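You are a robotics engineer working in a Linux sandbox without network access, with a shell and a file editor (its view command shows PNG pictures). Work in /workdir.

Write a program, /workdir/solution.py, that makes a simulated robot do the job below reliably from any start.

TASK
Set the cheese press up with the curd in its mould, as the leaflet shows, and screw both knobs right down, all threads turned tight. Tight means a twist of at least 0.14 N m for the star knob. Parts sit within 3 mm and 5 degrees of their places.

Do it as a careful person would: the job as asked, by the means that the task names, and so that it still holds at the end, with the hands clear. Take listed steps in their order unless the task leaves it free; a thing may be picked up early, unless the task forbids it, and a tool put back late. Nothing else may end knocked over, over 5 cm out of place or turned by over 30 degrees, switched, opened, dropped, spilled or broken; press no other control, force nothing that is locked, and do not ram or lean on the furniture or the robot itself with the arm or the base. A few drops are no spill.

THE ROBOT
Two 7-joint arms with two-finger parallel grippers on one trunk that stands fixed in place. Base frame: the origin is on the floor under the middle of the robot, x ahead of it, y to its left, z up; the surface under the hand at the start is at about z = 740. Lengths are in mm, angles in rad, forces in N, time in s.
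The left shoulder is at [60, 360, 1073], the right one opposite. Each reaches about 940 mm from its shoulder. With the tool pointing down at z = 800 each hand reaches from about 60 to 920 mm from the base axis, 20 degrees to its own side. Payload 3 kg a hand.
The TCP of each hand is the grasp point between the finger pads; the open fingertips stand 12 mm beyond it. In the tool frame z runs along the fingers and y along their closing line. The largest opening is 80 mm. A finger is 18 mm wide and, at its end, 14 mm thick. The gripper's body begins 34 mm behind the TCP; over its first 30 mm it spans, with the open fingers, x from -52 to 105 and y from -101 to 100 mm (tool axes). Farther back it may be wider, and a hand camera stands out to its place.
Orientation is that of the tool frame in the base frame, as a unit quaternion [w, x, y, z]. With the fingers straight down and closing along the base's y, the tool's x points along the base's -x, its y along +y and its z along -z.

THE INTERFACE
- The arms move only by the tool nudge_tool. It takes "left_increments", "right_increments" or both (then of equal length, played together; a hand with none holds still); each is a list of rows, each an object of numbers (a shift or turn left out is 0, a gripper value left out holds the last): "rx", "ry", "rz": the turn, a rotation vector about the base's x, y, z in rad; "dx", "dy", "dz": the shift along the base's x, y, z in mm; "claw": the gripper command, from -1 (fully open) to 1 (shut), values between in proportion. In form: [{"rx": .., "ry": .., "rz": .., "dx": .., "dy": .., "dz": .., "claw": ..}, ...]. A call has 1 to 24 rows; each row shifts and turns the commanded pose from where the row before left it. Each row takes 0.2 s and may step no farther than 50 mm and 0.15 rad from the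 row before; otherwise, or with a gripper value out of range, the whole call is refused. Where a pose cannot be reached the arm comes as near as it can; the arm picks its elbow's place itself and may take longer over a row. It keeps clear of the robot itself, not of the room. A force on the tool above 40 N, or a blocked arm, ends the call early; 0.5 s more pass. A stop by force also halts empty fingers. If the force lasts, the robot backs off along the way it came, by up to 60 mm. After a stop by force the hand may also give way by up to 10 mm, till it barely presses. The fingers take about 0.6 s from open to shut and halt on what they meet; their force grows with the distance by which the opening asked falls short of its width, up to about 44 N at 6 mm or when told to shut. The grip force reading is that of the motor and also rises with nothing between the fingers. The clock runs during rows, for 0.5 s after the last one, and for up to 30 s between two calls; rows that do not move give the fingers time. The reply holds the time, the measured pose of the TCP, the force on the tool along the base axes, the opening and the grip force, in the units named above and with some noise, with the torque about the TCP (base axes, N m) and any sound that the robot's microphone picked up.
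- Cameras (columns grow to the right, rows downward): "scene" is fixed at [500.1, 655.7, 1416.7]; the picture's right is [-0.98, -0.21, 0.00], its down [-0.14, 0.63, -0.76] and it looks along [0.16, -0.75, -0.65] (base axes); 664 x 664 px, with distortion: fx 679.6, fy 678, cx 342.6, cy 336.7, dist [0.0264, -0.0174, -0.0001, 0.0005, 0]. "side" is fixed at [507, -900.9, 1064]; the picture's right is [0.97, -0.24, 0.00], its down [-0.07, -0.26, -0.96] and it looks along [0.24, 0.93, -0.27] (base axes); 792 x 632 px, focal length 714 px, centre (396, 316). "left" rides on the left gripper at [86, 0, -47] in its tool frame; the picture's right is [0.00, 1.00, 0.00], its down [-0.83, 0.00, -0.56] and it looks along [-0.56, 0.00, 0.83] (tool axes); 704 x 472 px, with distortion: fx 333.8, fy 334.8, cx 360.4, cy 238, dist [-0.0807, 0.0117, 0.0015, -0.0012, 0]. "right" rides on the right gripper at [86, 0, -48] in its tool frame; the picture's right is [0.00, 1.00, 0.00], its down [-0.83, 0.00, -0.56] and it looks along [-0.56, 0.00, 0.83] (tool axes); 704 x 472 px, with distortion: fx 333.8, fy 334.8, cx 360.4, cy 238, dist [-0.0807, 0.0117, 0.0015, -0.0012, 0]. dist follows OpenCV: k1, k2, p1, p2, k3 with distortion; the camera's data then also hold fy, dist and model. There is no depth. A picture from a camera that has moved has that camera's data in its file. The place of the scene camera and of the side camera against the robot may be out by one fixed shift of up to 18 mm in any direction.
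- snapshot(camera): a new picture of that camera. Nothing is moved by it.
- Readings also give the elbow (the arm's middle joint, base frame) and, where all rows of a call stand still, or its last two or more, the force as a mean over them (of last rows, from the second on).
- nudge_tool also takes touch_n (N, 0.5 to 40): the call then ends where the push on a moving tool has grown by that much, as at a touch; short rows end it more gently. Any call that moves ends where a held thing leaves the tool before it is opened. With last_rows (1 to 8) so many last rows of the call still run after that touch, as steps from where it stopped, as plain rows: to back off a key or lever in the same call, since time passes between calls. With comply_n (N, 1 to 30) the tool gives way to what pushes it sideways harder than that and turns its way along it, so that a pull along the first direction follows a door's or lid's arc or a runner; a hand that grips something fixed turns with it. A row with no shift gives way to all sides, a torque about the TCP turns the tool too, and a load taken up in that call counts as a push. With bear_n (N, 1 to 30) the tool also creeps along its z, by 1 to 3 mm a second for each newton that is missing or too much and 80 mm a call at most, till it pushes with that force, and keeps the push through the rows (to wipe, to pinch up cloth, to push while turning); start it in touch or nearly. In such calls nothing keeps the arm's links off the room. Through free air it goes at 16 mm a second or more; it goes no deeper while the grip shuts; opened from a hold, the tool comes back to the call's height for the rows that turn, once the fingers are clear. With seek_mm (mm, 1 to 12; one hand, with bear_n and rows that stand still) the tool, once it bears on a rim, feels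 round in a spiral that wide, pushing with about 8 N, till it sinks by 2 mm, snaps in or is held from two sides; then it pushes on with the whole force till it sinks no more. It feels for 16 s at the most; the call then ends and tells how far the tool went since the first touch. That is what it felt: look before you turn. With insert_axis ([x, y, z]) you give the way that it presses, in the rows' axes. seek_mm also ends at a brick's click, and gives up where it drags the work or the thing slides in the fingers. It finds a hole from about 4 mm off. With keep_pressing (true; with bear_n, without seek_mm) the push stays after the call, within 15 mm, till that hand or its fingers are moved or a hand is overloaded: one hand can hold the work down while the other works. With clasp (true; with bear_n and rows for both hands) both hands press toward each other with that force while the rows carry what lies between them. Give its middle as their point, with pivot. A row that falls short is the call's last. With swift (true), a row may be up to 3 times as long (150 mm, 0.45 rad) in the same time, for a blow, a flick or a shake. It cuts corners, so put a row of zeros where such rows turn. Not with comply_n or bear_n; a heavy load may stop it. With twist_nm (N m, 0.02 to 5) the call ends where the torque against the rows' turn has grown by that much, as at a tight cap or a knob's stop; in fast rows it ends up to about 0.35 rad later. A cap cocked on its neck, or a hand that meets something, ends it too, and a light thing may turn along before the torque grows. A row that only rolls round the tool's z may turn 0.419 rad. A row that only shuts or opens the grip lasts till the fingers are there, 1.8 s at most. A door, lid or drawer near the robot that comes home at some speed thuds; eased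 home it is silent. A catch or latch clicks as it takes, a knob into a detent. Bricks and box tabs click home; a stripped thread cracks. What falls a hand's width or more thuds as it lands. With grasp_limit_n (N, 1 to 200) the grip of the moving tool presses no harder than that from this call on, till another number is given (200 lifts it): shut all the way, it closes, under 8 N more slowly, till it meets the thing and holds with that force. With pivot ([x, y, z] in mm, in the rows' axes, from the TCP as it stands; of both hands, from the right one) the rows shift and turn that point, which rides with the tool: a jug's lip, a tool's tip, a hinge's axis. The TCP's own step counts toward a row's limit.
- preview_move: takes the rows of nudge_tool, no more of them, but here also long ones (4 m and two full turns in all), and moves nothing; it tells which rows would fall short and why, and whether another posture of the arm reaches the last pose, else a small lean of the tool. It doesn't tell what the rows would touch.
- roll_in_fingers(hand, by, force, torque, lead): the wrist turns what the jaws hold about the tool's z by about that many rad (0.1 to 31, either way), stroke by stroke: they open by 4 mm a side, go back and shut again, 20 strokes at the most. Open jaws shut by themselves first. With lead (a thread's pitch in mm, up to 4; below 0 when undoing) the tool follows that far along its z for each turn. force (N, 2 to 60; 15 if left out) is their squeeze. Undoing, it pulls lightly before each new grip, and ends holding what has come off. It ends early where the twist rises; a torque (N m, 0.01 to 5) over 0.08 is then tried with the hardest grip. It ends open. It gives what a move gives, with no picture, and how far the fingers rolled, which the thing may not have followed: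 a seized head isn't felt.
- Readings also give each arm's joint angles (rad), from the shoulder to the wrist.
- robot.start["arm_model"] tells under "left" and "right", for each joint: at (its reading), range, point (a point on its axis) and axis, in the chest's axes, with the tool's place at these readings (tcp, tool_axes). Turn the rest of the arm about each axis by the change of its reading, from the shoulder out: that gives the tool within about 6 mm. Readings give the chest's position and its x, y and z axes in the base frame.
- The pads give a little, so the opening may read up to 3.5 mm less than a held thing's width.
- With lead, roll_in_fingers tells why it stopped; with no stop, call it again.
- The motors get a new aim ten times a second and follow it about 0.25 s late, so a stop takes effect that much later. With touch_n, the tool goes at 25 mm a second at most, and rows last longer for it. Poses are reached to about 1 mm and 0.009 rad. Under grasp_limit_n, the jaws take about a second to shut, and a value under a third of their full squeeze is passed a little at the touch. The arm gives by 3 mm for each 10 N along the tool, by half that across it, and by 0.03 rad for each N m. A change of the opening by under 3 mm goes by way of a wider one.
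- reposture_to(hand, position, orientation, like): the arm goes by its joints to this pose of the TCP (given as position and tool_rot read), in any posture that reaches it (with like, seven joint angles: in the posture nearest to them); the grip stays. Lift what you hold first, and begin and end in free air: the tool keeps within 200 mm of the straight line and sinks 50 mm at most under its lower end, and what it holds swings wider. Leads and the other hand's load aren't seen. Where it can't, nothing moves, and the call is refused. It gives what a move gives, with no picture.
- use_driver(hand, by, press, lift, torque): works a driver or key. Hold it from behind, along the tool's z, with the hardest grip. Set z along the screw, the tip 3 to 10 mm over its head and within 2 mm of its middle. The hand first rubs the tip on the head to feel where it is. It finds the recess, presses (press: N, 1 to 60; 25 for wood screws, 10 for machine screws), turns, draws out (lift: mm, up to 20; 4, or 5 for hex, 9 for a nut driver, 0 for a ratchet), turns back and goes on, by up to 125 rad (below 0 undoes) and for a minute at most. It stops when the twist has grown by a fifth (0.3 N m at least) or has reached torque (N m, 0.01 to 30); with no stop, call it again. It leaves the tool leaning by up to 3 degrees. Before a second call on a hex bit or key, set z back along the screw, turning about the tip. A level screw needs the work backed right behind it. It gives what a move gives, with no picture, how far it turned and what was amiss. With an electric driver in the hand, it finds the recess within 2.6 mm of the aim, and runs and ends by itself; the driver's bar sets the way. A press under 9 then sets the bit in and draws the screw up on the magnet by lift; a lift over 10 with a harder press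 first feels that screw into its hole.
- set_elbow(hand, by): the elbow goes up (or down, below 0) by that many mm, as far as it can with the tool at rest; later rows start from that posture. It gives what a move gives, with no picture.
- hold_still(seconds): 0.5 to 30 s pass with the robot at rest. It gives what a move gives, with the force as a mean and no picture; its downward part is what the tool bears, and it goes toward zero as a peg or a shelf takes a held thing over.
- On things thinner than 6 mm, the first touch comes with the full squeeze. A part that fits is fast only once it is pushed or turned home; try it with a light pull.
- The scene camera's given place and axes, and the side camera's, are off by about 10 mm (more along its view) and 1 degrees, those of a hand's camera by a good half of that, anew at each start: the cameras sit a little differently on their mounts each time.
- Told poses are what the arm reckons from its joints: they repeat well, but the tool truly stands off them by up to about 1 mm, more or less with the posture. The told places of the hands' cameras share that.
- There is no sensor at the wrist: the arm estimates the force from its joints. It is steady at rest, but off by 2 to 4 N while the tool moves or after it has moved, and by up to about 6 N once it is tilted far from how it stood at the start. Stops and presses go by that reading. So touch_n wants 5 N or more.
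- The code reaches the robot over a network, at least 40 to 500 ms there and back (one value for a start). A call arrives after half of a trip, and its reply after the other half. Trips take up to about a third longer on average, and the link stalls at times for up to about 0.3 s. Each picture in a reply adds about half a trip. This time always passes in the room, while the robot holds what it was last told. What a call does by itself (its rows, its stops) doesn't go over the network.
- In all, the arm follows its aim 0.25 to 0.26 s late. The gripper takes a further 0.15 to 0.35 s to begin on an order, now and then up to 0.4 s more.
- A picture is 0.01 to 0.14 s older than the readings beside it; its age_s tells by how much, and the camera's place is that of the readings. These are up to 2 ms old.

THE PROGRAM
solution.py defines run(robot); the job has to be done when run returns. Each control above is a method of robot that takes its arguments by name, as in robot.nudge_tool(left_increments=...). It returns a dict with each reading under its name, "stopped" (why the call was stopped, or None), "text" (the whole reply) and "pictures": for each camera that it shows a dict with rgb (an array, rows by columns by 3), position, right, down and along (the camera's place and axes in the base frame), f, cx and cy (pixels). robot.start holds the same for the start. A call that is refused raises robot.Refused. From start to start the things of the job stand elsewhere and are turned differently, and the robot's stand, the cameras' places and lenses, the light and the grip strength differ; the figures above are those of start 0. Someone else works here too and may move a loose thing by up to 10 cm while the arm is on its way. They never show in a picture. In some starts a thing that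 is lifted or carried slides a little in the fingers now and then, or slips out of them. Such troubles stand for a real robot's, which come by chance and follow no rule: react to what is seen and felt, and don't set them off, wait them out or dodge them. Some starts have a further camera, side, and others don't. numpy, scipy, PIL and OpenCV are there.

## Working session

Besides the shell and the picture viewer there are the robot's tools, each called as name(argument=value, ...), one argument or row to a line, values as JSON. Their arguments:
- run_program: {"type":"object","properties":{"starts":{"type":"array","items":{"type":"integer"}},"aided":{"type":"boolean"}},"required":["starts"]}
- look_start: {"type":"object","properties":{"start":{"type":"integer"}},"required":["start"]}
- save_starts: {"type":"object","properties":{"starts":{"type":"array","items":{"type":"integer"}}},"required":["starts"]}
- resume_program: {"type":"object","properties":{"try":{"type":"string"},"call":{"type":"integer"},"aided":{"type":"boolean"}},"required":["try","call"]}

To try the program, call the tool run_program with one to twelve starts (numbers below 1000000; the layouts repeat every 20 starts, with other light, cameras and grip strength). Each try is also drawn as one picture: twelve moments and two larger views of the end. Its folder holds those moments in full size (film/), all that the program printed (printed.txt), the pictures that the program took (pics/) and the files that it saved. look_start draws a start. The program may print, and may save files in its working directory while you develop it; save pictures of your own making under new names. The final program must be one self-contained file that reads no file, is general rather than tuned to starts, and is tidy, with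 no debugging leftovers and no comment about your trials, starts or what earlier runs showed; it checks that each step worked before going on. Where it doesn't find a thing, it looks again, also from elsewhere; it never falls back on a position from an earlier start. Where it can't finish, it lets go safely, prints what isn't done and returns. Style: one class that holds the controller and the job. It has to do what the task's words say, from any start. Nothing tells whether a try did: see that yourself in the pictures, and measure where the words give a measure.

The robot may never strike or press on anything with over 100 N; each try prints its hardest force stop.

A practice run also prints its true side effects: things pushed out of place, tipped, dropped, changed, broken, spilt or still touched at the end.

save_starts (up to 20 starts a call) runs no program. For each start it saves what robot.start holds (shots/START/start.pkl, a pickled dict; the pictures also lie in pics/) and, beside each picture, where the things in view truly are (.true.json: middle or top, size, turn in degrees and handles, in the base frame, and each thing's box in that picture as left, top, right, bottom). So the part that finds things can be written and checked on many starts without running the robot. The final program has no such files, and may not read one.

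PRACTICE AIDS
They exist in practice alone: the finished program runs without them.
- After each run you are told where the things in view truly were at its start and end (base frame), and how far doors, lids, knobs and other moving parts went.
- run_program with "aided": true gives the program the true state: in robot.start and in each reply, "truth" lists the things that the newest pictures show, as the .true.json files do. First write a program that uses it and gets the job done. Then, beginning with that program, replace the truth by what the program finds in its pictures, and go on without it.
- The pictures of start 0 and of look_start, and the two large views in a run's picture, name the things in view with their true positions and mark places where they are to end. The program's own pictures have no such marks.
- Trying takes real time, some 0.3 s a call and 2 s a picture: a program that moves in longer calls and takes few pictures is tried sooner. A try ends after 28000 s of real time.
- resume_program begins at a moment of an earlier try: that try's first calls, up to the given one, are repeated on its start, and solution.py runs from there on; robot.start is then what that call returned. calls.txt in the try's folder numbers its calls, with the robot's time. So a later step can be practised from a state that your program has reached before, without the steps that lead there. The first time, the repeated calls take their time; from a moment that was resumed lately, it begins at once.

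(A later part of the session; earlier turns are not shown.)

```bash
cd /workdir; ls; wc -l src/*; cat build.sh
```

```text
build.sh
pics
runs
shots
solution.py
src
start0
tmp
    76 src/a_geom.py
   163 src/b_models.py
   217 src/c_vision.py
   348 src/d_detect.py
   541 src/e_plan.py
   548 src/f_job.py
   133 src/z_debug.py
  2026 total
#!/bin/bash
# build.sh [final | extra files...]
cd /workdir
if [ "$1" = final ]; then cat src/[a-y]_*.py > solution.py; else cat src/[a-z]_*.py "$@" > solution.py; fi
python3 -c "import ast;ast.parse(open('solution.py').read())" && wc -l solution.py
```

```bash
cd /workdir; cat src/e_plan.py
```

```text
# ---------------------------------------------------------------- reach, clearance, grips and paths

SHOULDERS = {"left": np.array([60.0, 360.0, 1073.0]), "right": np.array([60.0, -360.0, 1073.0])}
SIDES = {"left": 1, "right": -1}
DOWN = turn(math.pi * Y)
UPPER_ARM, LOWER_ARM, LONGEST_STRETCH = 326.6, 392.8, 716.5
ROLL_RANGE = (-3.648, 2.077)
MAP_CORNER, MAP_SIZE = np.array([380, -800]), np.array([820, 1600])
MARGINS = (2, 4, 7, 11, 17, 26, 40)


def lattice(xs, ys, zs):
    return np.array(list(itertools.product(xs, ys, zs)), float)


# Points on the hand's body in the tool's frame: palm, flanks, the box, the camera, its stalk and the last link.
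HAND = np.vstack([
    lattice(steps(-32, 32, 11), steps(-101, 101, 11), [-34]), lattice([-32, 32], steps(-101, 101, 11), [-56, -80, -102]),
    lattice(steps(-32, 32, 11), [-101, 101], [-100]), lattice([-25, 25], steps(-97, 75, 12), [-124, -147]),
    lattice([-52, -42], steps(-20, 20, 11), [-39, -60, -82]), lattice(steps(73, 106, 11), steps(-17, 17, 12), [-36, -75]),
    lattice(steps(40, 68, 10), [-8, 8], [-52, -85]), *[circle(49, -z, gap=13)[:, :3] for z in (100, 130, 160, 190)]])
# Points on the wrist, from its middle: toward the hand, along the tool, and toward the arm's inner side.
WRIST = np.vstack([*[circle(52, z, gap=14)[:, :3] for z in steps(-56, 114, 15)], circle(40, 130, gap=14)[:, :3],
                   lattice([20, 35, 50], [52], steps(-48, 48, 16))])
WRIST = WRIST[WRIST[:, 1] > -36]
# Points on the forearm: toward the inner side, across, and back from the wrist.
FOREARM = np.vstack([circle(54, back, inner, gap=17)[:, :3] for back in steps(35, 300, 22)
                     for inner in {max(0, 76 - 0.29 * back), 0}])


def finger_points(opening):
    """Points on the ends of the fingers and of their shoulders, in the tool's frame."""
    return np.vstack([lattice(steps(low[0], high[0], 4.5), steps(low[1], high[1], 4.7), [high[2]])
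                      for low, high in fingers(opening).boxes])


def corner(a, b, opposite):
    """The angle between two sides of a triangle."""
    return np.arccos(np.clip((a ** 2 + b ** 2 - opposite ** 2) / (2 * a * b), -1, 1))


def posture(hand, tools):
    """How an arm stands, elbow up, for each of these tool poses."""
    axis = tools[:, :3, 2]
    hub = tools[:, :3, 3] - 207 * axis - SHOULDERS[hand]
    forearm = unit(unit(hub) - 0.5 * Z)
    for _ in range(4):
        ahead = unit(forearm - (forearm * axis).sum(1, keepdims=True) * axis)
        wrist = hub - 88 * ahead
        stretch = np.linalg.norm(wrist, axis=1, keepdims=True)
        slope = np.arcsin(wrist[:, 2:] / stretch) - corner(stretch, LOWER_ARM, UPPER_ARM) - 0.212
        forearm = np.cos(slope) * unit(wrist * (1, 1, 0)) + np.sin(slope) * Z
    roll = SIDES[hand] * np.arctan2(-(ahead * tools[:, :3, 1]).sum(1), -(ahead * tools[:, :3, 0]).sum(1))
    roll = np.where(roll > sum(ROLL_RANGE) / 2 + math.pi, roll - 2 * math.pi, roll)
    elbow_hinge, wrist_hinge = unit(np.cross(Z, wrist)), np.cross(ahead, axis)
    twist = np.arctan2((np.cross(wrist_hinge, elbow_hinge) * forearm).sum(1), (wrist_hinge * elbow_hinge).sum(1))
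    return Record(wrist=wrist + SHOULDERS[hand], stretch=stretch[:, 0], ahead=ahead, forearm=forearm, roll=roll,
                  inner=-SIDES[hand] * wrist_hinge, twist=SIDES[hand] * twist,
                  flex=np.arccos(np.clip((forearm * axis).sum(1), -1, 1)))


def joint_angles(hand, tool):
    """The angles of that posture for one tool pose."""
    arm, side = posture(hand, tool[None]), SIDES[hand]
    wrist, stretch = arm.wrist[0] - SHOULDERS[hand], arm.stretch[0]
    angles = (-side * math.atan2(wrist[1], wrist[0]), angle_between(Z, wrist) - corner(stretch, UPPER_ARM, LOWER_ARM) - 0.255,
              0, math.pi + 0.467 - corner(UPPER_ARM, LOWER_ARM, stretch), arm.twist[0], arm.flex[0], arm.roll[0])
    return [float(angle) for angle in angles]


def strain(hand, tools, slack=0.0):
    """A cost for each tool pose: low well within reach, endless beyond it or over at the other arm's side."""
    arm = posture(hand, tools)
    spare = np.minimum(arm.roll - ROLL_RANGE[0], ROLL_RANGE[1] - arm.roll)
    lean = np.arccos(np.clip(-tools[:, 2, 2], -1, 1))
    cost = (np.maximum(arm.stretch - 675, 0) / 20) ** 2 + 4 * np.maximum(0.5 - spare, 0) + 0.6 * (lean / 0.35) ** 2
    fine = ((arm.stretch < LONGEST_STRETCH + slack) & (np.minimum(spare, arm.flex - 0.1) > 0.2 - 0.03 * slack)
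            & (np.abs(arm.twist) < 1.3 + 0.06 * slack) & (lean < 1.0 + 0.03 * slack) & (tools[:, 1, 3] * SIDES[hand] > -260 - 3 * slack))
    return np.where(fine, cost + 0.05 * np.abs(arm.roll) + 4 * np.maximum(np.abs(arm.twist) - 0.8, 0), math.inf)


def map_cells(points):
    cells = np.clip((points[..., :2] - MAP_CORNER + 0.5).astype(np.int32), 0, MAP_SIZE - 1)
    return cells[..., 0] * MAP_SIZE[1] + cells[..., 1]


def relief(things, snags=(), slack=0.0):
    """The scene to plan in: a height map of the things for each margin by which they are widened, the frame that
    leads into the maps, the tool poses that went wrong before, and the slack by which limits may be passed."""
    heights = np.full(MAP_SIZE.prod(), TABLE, np.float32)
    for thing in things:
        points = carry(thing.pose, SHAPES[thing.kind].skin)
        np.maximum.at(heights, map_cells(points), points[:, 2].astype(np.float32))
    maps = [heights.reshape(MAP_SIZE)]
    for growth in np.diff(MARGINS, prepend=0):
        maps.append(cv2.dilate(maps[-1], cv2.getStructuringElement(cv2.MORPH_ELLIPSE, (2 * growth + 1,) * 2)))
    return Record(maps=[heights.ravel() for heights in maps[1:]], frame=shift(), snags=snags, slack=slack)


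def spread_out(tools, points):
    return points.astype(np.float32) @ tools[:, :3, :3].transpose(0, 2, 1).astype(np.float32) + tools[:, None, :3, 3]


def rises(scene, hand, tools, opening, load=None):
    """How far each tool pose would have to rise for the arm to clear everything, by ever wider margins."""
    arm = posture(hand, tools)
    wrists, forearms = tools.copy(), tools.copy()
    wrists[:, :3] = np.stack([arm.ahead, tools[:, :3, 2], arm.inner, arm.wrist], 2)
    forearms[:, :3] = np.stack([arm.inner, np.cross(arm.forearm, arm.inner), -arm.forearm, arm.wrist], 2)
    tools, wrists, forearms = scene.frame @ tools, scene.frame @ wrists, scene.frame @ forearms
    groups = [(spread_out(tools, finger_points(opening)), 1.0, (0, 1, 2, 4)), (spread_out(tools, HAND), 4.0, (2, 3, 4, 5)),
              (spread_out(wrists, WRIST), 6.0, (3, 4, 5, 6)), (spread_out(forearms, FOREARM), 6.0, (3, 4, 5, 6))]
    if load is not None:
        groups.append((spread_out(tools, load), 1.0, (0, 1, 2, 4)))
    needs = []
    for points, gap, levels in groups:
        cells = map_cells(points)
        needs.append([(scene.maps[level][cells] - points[..., 2]).max(1) + gap for level in levels])
    return np.max(needs, 0)


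def raised(tools, heights):
    tools = np.array(tools)
    tools[..., 2, 3] += heights
    return tools


def judge(scene, hand, tools, opening, give, per_mm, headroom):
    """The cost of each tool pose and the rise that it needs, of which give is allowed.
    The arm must also reach the pose raised by the headroom."""
    cost = np.maximum(strain(hand, tools, scene.slack), strain(hand, raised(tools, headroom), scene.slack))
    rise, fine = np.zeros(len(tools)), np.flatnonzero(np.isfinite(cost))
    for some in np.array_split(fine, len(fine) // 400 + 1) if len(fine) else ():
        needs = np.maximum(rises(scene, hand, tools[some], opening)[:3], 0)
        options = per_mm * needs + 1.5 * (needs[:, None] < needs - 0.5).sum(1) + np.maximum(needs - give, 0)
        options[needs > give + scene.slack] = math.inf
        rise[some] = np.take_along_axis(needs, options.argmin(0)[None], 0)[0]
        cost[some] += options.min(0)
    for snag in scene.snags:
        near = np.linalg.norm((tools - snag)[:, :2, 3], axis=1) < 25
        cost += 6 * (near & (np.linalg.norm((tools - snag)[:, :3, :3], axis=(1, 2)) < 0.6))
    return cost, rise


def handling(width, tips, seat, entry, drop=1.0, force=200.0, support="base"):
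    """width: between the pads. tips: how far the fingertips stay over the part's underside.
    seat, entry: that underside's height over the base's, when home and when it first meets the press.
    drop: how far it may slide home after it is let go. support: what it is centred on."""
    return Record(width=width, tips=tips, seat=seat, entry=entry, drop=drop, force=force, support=support)


HANDLING = {
    "tray": handling(3, 4.5, 23.8, 31), "mould": handling(64, 36, 27.2, 33.5, support="tray"),
    "curd": handling(54, 35, 27.2, 91.2, 40, 4.0, "mould"), "follower": handling(16, 12, 75.7, 91.2, 8, support="mould"),
    "pusher": handling(35.6, 17, 83.1, 103.3, 8, support="follower"), "oak bar": handling(40, 3, 118.4, ROD_TOP, 52),
    "spring": handling(15.6, 14, 136.3, ROD_TOP, 22), "red bar": handling(24, 1.5, 166.4, ROD_TOP, 14),
    "collar": handling(22, 1.5, 178.1, ROD_TOP, 6), "knob": handling(34, 4.5, 196.7, ROD_TOP),
}
KNOB_DOWN, PITCH, LOBE = 189.3, 1.25, math.pi / 3
FULL_CIRCLE = np.array([turn(angle * DEG * Z) for angle in range(0, 360, 10)])


def grip_pose(tips, lean):
    """The tool leaning about its closing line, its fingers' lowest point at height tips, its pads on the z axis."""
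    pose = turn(lean * Y) @ DOWN
    lowest = carry(pose, finger_points(0))[:, 2].min()
    pads = carry(pose, (float(np.clip(-9 * lean, -4, 4)), 0, 7))
    return shift(-pads[0], 0, tips - lowest) @ pose


def grips_for(kind):
    """The ways to hold a part, as tool poses in its frame; their costs; whether each is central enough to fit it;
    and the turns about its axis that leave the part the same."""
    tips, found = HANDLING[kind].tips, []
    if kind == "tray":
        for angle, side, lean, shallow in itertools.product(range(-60, 241, 10), (-1, 1), range(-30, 31, 10), (0, 6)):
            site = turn(angle * DEG * Z) @ shift(50.5) @ turn(side * math.pi / 2 * Z)
            found.append((site @ grip_pose(tips + shallow, lean * DEG), 0.15 * shallow + abs(lean) / 30, True))
        turns = FULL_CIRCLE[:1]
    elif kind.endswith("bar"):
        for along, lean in itertools.product(range(-72, 73, 6), range(-36, 37, 6)):
            found.append((shift(along) @ grip_pose(tips, lean * DEG), (along / 35) ** 2, abs(along) < 50))
        turns = FULL_CIRCLE[::18]
    else:
        found = [(grip_pose(tips, lean * DEG), 0.0, True) for lean in range(-42, 43, 6)]
        turns = FULL_CIRCLE
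    poses, costs, central = (np.array(column) for column in zip(*found))
    camera_low = np.maximum(-poses[:, 2, 0], 0)
    alone = Record(kind=kind, pose=shift(780, 360, TABLE))
    opening = min(80, HANDLING[kind].width + (14 if kind == "tray" else 30))
    free = rises(relief([alone]), "left", alone.pose @ poses, opening)[0] < 0.5
    return Record(poses=poses[free], costs=(costs + (10 if kind == "spring" else 2) * camera_low)[free],
                  central=central[free], turns=turns)


GRIPS = {kind: grips_for(kind) for kind in PARTS}


def judge_turns(scene, hand, poses, grips, *limits):
    """The tool poses that hold a part at each of these poses with each grip, and their costs and rises."""
    tools = poses[:, None] @ grips[None]
    costs, needs = (values.reshape(tools.shape[:2]) for values in judge(scene, hand, tools.reshape(-1, 4, 4), *limits))
    return Record(tools=tools, costs=costs, rises=needs)


def best_turns(*choices):
    """For each grip, the cheapest of those."""
    found = judge_turns(*choices)
    best = found.costs.argmin(0), np.arange(found.costs.shape[1])
    return Record(tools=found.tools[best], costs=found.costs[best], rises=found.rises[best])


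def picks(scene, hand, kind, pose):
    """For each grip, the best way to take a part at this pose, with the fingers wide open or else less so."""
    how, best = HANDLING[kind], None
    poses = pose @ GRIPS[kind].turns[::6 if kind == "knob" else 1]
    give = float(np.clip(SHAPES[kind].height - how.tips - 4.5, 0, 7))
    for gap, extra in ((14 if kind == "tray" else 30 if kind.endswith("bar") else 20, 0.0), (9, 1.0)):
        opening = min(80, how.width + gap)
        found = best_turns(scene, hand, poses, GRIPS[kind].poses, opening, give, 0.5, 60)
        found.costs, found.openings = found.costs + extra + GRIPS[kind].costs, np.full(len(found.costs), opening)
        best = best or found
        better = found.costs < best.costs
        for key, values in vars(found).items():
            getattr(best, key)[better] = values[better]
    return best


def seatings(scene, hand, kind, seat, grips=None):
    """For each of these grips, or else of all, the best way to let a part go at its seat in the press."""
    how = HANDLING[kind]
    found = best_turns(scene, hand, seat @ GRIPS[kind].turns, GRIPS[kind].poses if grips is None else grips,
                       how.width + 7, how.drop, 0.06, how.entry - how.seat + 14)
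    if grips is None:
        found.costs[~GRIPS[kind].central] = math.inf
    return found


def set_downs(scene, hand, kind, spot, grips):
    """For each grip, the best way to set a part down on a free spot."""
    return best_turns(scene, hand, spot @ GRIPS[kind].turns, grips, min(80, HANDLING[kind].width + 12), 2.5, 0.5, 60)


def plan_strokes(scene, pose):
    """The hand and the grip that turn a knob at this pose best, and the headings between which its strokes run."""
    best, grips = Record(cost=math.inf), GRIPS["knob"].poses
    for hand in SIDES:
        costs = judge_turns(scene, hand, shift(*pose[:3, 3]) @ FULL_CIRCLE, grips, 48, 0.5, 0, 45).costs + GRIPS["knob"].costs
        for lobes in (1, 2):
            worst = np.max([np.roll(costs, -k, 0) for k in range(6 * lobes + 1)], 0) + 6 / lobes
            low, grip = np.unravel_index(worst.argmin(), worst.shape)
            if worst[low, grip] < best.cost:
                best = Record(cost=worst[low, grip], hand=hand, grip=grips[grip], low=low * 10 * DEG,
                              high=low * 10 * DEG + lobes * LOBE)
    return best


def bare_ground(views, things):
    """A map of where the views show the bare table, or a board or a part lies."""
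    seen = 0
    for view in views:
        image, weight = from_above(view, TABLE)
        seen = np.maximum(seen, likeness(log_colour(image) - view.table, "table") * (weight > 0.05))
    to_map = np.float32([[0, CELL, AREA[2] - MAP_CORNER[1]], [CELL, 0, AREA[0] - MAP_CORNER[0]]])
    bare = cv2.warpAffine(np.uint8(cv2.blur(seen, (5, 5)) > 0.25), to_map, tuple(int(n) for n in MAP_SIZE[::-1]))
    bare.ravel()[relief(things).maps[0] > TABLE + 1] = 1
    return cv2.morphologyEx(bare, cv2.MORPH_CLOSE, np.ones((15, 15), np.uint8)).ravel() > 0


def footprint(kind):
    skin = SHAPES[kind].skin
    return skin[::len(skin) // 300] * (1, 1, 0)


def free_spots(scene, kind, things, bare):
    """Poses at which a part would stand level on bare ground, with room round it."""
    outline, spots = footprint(kind), []
    angles = range(0, 360, 30) if kind == "tray" else range(0, 180, 15) if kind.endswith("bar") else [0]
    for x, y in itertools.product(range(570, 800, 20), range(-560, 561, 20)):
        ground = ground_under(np.array([[x, y, TABLE]]), things)[0]
        if ground > TABLE + 10 or scene.maps[5][map_cells(np.array([x, y]))] > ground + 1.5:
            continue
        for angle in angles:
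            pose = shift(x, y, ground) @ turn(angle * DEG * Z)
            cells = map_cells(carry(pose, outline))
            if (scene.maps[4][cells].max() < ground + 1.5 and bare[cells].mean() > 0.97
                    and ground_under(carry(pose, 1.1 * outline), things).min() == ground):
                spots.append(pose)
    return spots


def cheapest(taking, leaving):
    """The cheapest hand and grip, given each hand's ways to take a part and to leave it."""
    hand = min(taking, key=lambda hand: (taking[hand].costs + leaving[hand].costs).min())
    costs, take = taking[hand].costs + leaving[hand].costs, taking[hand]
    k = costs.argmin()
    return Record(cost=costs[k], hand=hand, tool=raised(take.tools[k], take.rises[k]), opening=take.openings[k], spot=None)


def plan_move(part, seat, others, bare, snags):
    """How to take a part: straight to its seat or, where that is much easier, first to a free spot."""
    kind, grips = part.kind, GRIPS[part.kind]
    scene, without = relief([part, *others], snags), relief(others, snags)
    taking = {hand: picks(scene, hand, kind, part.pose) for hand in SIDES}
    seating = {hand: seatings(without, hand, kind, seat) for hand in SIDES}
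    best = cheapest(taking, seating)
    first = min(taking, key=lambda hand: taking[hand].costs.min())
    least = taking[first].costs.min() + min((ways.costs + grips.costs).min() for ways in seating.values())
    if best.cost < 7 or best.cost <= least + 6:
        return best

    def rough_cost(spot):
        def reach(hand, ways):
            some = np.argsort(ways.costs)[:3]
            tools = spot @ grips.turns[::len(grips.turns) // 6 + 1, None] @ grips.poses[some]
            return min(50, (strain(hand, tools.reshape(-1, 4, 4)).reshape(-1, 3) + ways.costs[some]).min())
        return (np.linalg.norm((spot - part.pose)[:2, 3]) / 300 + reach(first, taking[first])
                + min(reach(hand, seating[hand]) for hand in SIDES))

    for tried, spot in enumerate(sorted(free_spots(without, kind, others, bare), key=rough_cost)[:180:3]):
        if tried >= 12 and np.isfinite(best.cost):
            break
        leg = cheapest({first: taking[first]}, {first: set_downs(without, first, kind, spot, grips.poses)})
        if leg.cost + 4 < best.cost:
            leg.cost += 4 + cheapest({hand: picks(without, hand, kind, spot) for hand in SIDES}, seating).cost
            if leg.cost < best.cost:
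                best, leg.spot = leg, spot
    return best


def plan_clearing(parts, centres, things, bare, snags):
    """How to take one of these parts that lies close to the centres to a free spot well away; None if none does."""
    def distance(pose):
        return min(np.linalg.norm((pose - centre)[:2, 3]) for centre in centres)

    for part in sorted((part for part in parts if distance(part.pose) < 210), key=lambda part: distance(part.pose)):
        kind, others = part.kind, [thing for thing in things if thing is not part]
        scene, without = relief(things, snags), relief(others, snags)
        taking = {hand: picks(scene, hand, kind, part.pose) for hand in SIDES}
        spots = [spot for spot in free_spots(without, kind, others, bare) if distance(spot) > 270 and spot[0, 3] < 740]
        for spot in sorted(spots, key=lambda spot: np.linalg.norm((spot - part.pose)[:2, 3]))[:60:3]:
            plan = cheapest(taking, {hand: set_downs(without, hand, kind, spot, GRIPS[kind].poses) for hand in SIDES})
            if plan.cost < 16:
                plan.part, plan.spot = part, spot
                return plan
    return None


def moved(things, change):
    return [Record(kind=thing.kind, pose=change @ thing.pose) for thing in things]


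def pick_cost(part, others, snags):
    scene = relief([part, *others], snags)
    return min(picks(scene, hand, part.kind, part.pose).costs.min() for hand in SIDES)


def best_hold(scene, path, tools, opening):
    """The cost, the hand and the one of these tool poses that go along with a path of changes best."""
    best = Record(cost=math.inf)
    for hand in SIDES:
        some = tools[np.isfinite(strain(hand, tools) + strain(hand, path[-1] @ tools))]
        if len(some):
            costs = judge_turns(scene, hand, np.array(path[:0:-3] + path[:1]), some, opening, 0, 0, 45).costs.max(0)
            if costs.min() < best.cost:
                best = Record(cost=costs.min(), hand=hand, tool=some[costs.argmin()], opening=opening, path=path)
    return best


def slides(bar, others, bare):
    """The paths, in small steps, along which a bar can slide without meeting anything."""
    scene, outline = relief(others), carry(bar.pose, footprint(bar.kind))
    paths, seen = [[shift()]], {(0, 0)}
    for path in paths:
        ground = ground_under(carry(path[-1], outline), others).max()
        for step in ((-1, 0), (0, -1), (0, 1), (-1, -1), (-1, 1)) if len(path) < 32 else ():
            place = tuple(np.rint(path[-1][:2, 3] / 10) + step)
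            change = shift(*np.multiply(place, 10))
            cells = map_cells(carry(change, outline))
            if (place not in seen and bare[cells].mean() > 0.75
                    and scene.maps[min(len(path) - 1, 1)][cells].max() < ground + 1.5):
                seen.add(place)
                paths.append([*path, change])
    return paths[1:]


def plan_drag(bar, others, bare, snags):
    """How to draw a bar along the ground, by pressing on it, toward a place where it is easier to take;
    None if there is no way."""
    scene, grips, way = relief(others, snags), GRIPS[bar.kind], RESTS[bar.kind][0]
    tops = carry(bar.pose, lattice(steps(-84, 84, 28), [0], [SHAPES[bar.kind].height]))
    leans = (FULL_CIRCLE[::2, None] @ np.array([grip_pose(0, lean * DEG) for lean in range(0, 43, 6)])).reshape(-1, 4, 4)
    presses = np.vstack([shift(*top) @ leans for top in tops])
    level = (shift(*bar.pose[:3, 3]) @ turn(heading(bar.pose) * Z) @ grips.turns[:, None] @ grips.poses[::2]).reshape(-1, 4, 4)

    def rough_cost(path):
        costs = np.minimum(*(strain(hand, path[-1] @ level) for hand in SIDES)) + np.tile(grips.costs[::2], 2)
        return costs.min() + len(path) / 6

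    def cost(path):
        there = Record(kind=bar.kind, pose=resting(bar.kind, way, path[-1] @ bar.pose, others, (0, 0)))
        return pick_cost(there, others, snags) + len(path) / 6

    limit = min(pick_cost(bar, others, snags), 30) - 10
    paths = sorted(slides(bar, others, bare), key=rough_cost)[:40:2] if limit > 0 else []
    for path in itertools.takewhile(lambda path: cost(path) < limit, sorted(paths, key=cost)):
        for end in range(len(path), min(len(path) - 1, 4), -3):
            hold = best_hold(scene, path[:end], presses, 4)
            if hold.cost < 16:
                return hold
    return None


def trailing(base, x, bearing):
    """How the base moves, step by step, while its rod at x is drawn at this bearing and its other end trails."""
    rod, outward = carry(base, (x, 0, 0)), np.sign(x) * base[:3, 0]
    pull, tail = carry(turn(bearing * Z), outward), rod - 210 * outward
    for distance in range(0, 181, 10):
        hitch = rod + distance * pull
        way = unit(hitch - tail)
        tail = hitch - 210 * way
        yield shift(*hitch) @ turn((math.atan2(way[1], way[0]) - math.atan2(outward[1], outward[0])) * Z) @ shift(*-rod)


def tows(base, rods, scene, bare):
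    """Where the base gets to by one tow at these rods, then by two and by three: a list of journeys for each."""
    outline = carry(base, rectangle(109.8, 67.2, 0, 4.0)[:, :3])

    def crowding(change):
        cells = map_cells(carry(change, outline))
        return ((scene.maps[2][cells] > TABLE + 2).sum() + 5 * (scene.maps[0][cells] > TABLE + 2).sum()
                + (~bare[cells]).sum() / 20)

    journeys, seen, allowed = [Record(change=shift(), length=0, first=None)], set(), crowding(shift()) + 1.5
    for _ in range(3):
        starts, journeys = journeys[::len(journeys) // 100 + 1], []
        for start, x, bearing in itertools.product(starts, rods, range(-120, 121, 20)):
            changes = (change @ start.change for change in trailing(start.change @ base, x, bearing * DEG))
            path = list(itertools.takewhile(lambda change: crowding(change) < allowed, changes))
            for end in range(len(path) - 1, 1, -2):
                place = tuple(np.rint(carry(path[end] @ base, lattice(RODS, [0], [0]))[:, :2].ravel() / 16))
                if place not in seen:
                    seen.add(place)
                    journeys.append(Record(change=path[end], length=start.length + 100 + 10 * end,
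                                           first=start.first or Record(x=x, path=path[:end + 1])))
        yield journeys


def plan_tow(press, rods, part, seat, others, bare, snags):
    """How to begin drawing the press by these rods to where the part is easier to take and to fit
    and the knobs are easier to turn; None if there is no such place."""
    base, scene, alone, kind = press[0].pose, relief([part, *others], snags), relief(press), part.kind
    opening, takes = min(80, HANDLING[kind].width + 9), {}
    for hand in SIDES:
        found = judge_turns(scene, hand, part.pose @ GRIPS[kind].turns, GRIPS[kind].poses, opening, 4, 0.5, 60)
        some = np.argsort(found.costs.ravel())[:min(24, np.isfinite(found.costs).sum())]
        takes[hand] = found.tools.reshape(-1, 4, 4)[some]

    def rough_cost(journey):
        alone.frame = inverse(journey.change)
        taking = [judge(alone, hand, tools, opening, 4, 0.5, 0)[0].min() for hand, tools in takes.items() if len(tools)]
        far = [min(np.linalg.norm(carry(journey.change @ base, (x, 0, 0))[:2] - shoulder[:2])
                   for shoulder in SHOULDERS.values()) for x in RODS]
        return min([30, *taking]) + np.maximum(np.subtract(far, 760), 0).sum() / 15 + journey.length / 100

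    def hardship(change):
        things = [*moved(press, change), *others]
        around = relief(things, snags)
        costs = [pick_cost(part, things, snags),
                 min(seatings(around, hand, kind, change @ seat).costs.min() for hand in SIDES)]
        costs += [plan_strokes(around, change @ base @ shift(x, 0, KNOB_DOWN)).cost for x in rods]
        return np.minimum(costs, 40) @ (1, 1, 0.5, 0.5)[:len(costs)]

    leans = np.array([grip_pose(ROD_TOP - 16, lean * DEG) for lean in range(-12, 25, 6)])
    grips, best, limit = (FULL_CIRCLE[::3, None] @ leans).reshape(-1, 4, 4), None, hardship(shift()) - 5
    for journeys in tows(base, rods, scene, bare):
        for journey in sorted(journeys, key=rough_cost)[:30:2]:
            cost = hardship(journey.change) + journey.length / 100
            hold = best_hold(scene, journey.first.path, base @ shift(journey.first.x) @ grips, 30) if cost < limit else None
            if hold and cost + hold.cost / 4 < limit:
                best, limit, hold.x = hold, cost + hold.cost / 4, journey.first.x
        if best and limit < 22:
            break
    return best


def sweep(hand, start, goal, count):
    """Tool poses from start to goal: round the shoulder, and with a roll that the wrist's range allows."""
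    ends = []
    for tool, roll in zip((start, goal), SIDES[hand] * posture(hand, np.array([start, goal])).roll):
        x, y, z = tool[:3, 3] - SHOULDERS[hand]
        bearing = math.atan2(y, x)
        local = turn(-bearing * Z) @ tool
        lean = turn_between(-Z, local[:3, 2])
        twist = roll + wrap(heading(inverse(lean) @ local @ DOWN) - roll)
        ends.append(np.r_[bearing, math.hypot(x, y), z, twist, turn_vector(lean)])
    return np.array([shift(*SHOULDERS[hand]) @ turn(e[0] * Z) @ shift(e[1], 0, e[2]) @ turn(e[4:]) @ turn(e[3] * Z) @ DOWN
                     for e in np.linspace(*ends, count)])


def arch(heights):
    """The lowest line without a hollow that lies over these heights."""
    line_, places = np.array(heights, float), np.arange(len(heights))
    for a, b in itertools.combinations(places, 2):
        line_[a:b + 1] = np.maximum(line_[a:b + 1], np.interp(places[a:b + 1], (a, b), (heights[a], heights[b])))
    return line_


def within_reach(hand, tools, stretch=LONGEST_STRETCH):
    """The tool poses, drawn toward the shoulder where the arm would have to stretch farther than that."""
    tools = np.array(tools)
    for _ in range(3):
        excess = np.maximum(posture(hand, tools).stretch - stretch, 0)
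        tools[:, :3, 3] -= excess[:, None] * unit((tools[:, :3, 3] - SHOULDERS[hand]) * (1, 1, 0))
    return tools


def straight_up(hand, tool, height):
    """Poses from the tool's up by that height, as straight as the arm's reach allows."""
    heights = steps(0, height, 30)
    return within_reach(hand, raised([tool] * len(heights), heights), max(LONGEST_STRETCH, *posture(hand, tool[None]).stretch))


def route(scene, hand, start, goal, opening, load, floor):
    """Tool poses from over the start to over the goal, clear of everything, with nothing under the floor."""
    turning = np.ptp(posture(hand, np.array([start, goal])).roll) + angle_between(start[:3, 2], goal[:3, 2])
    tools = sweep(hand, start, goal, int(max(np.linalg.norm((goal - start)[:2, 3]) / 14, turning / 0.1)) + 2)
    lowest = finger_points(opening) if load is None else np.vstack([finger_points(opening), load])
    heights = np.full(len(tools), -math.inf)
    heights[[0, -1]] = start[2, 3], goal[2, 3]
    for _ in range(5):
        need = np.maximum(rises(scene, hand, tools, opening, load)[3] + 12, floor - spread_out(tools, lowest)[..., 2].min(1))
        need = np.pad(tools[:, 2, 3] + need, 1, "edge")
        heights = arch(np.max([heights, need[:-2], need[1:-1], need[2:]], 0))
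        tools[:, 2, 3] = heights
        if posture(hand, tools).stretch.max() < LONGEST_STRETCH + 0.5:
            break
        tools = within_reach(hand, tools)
    return tools
```

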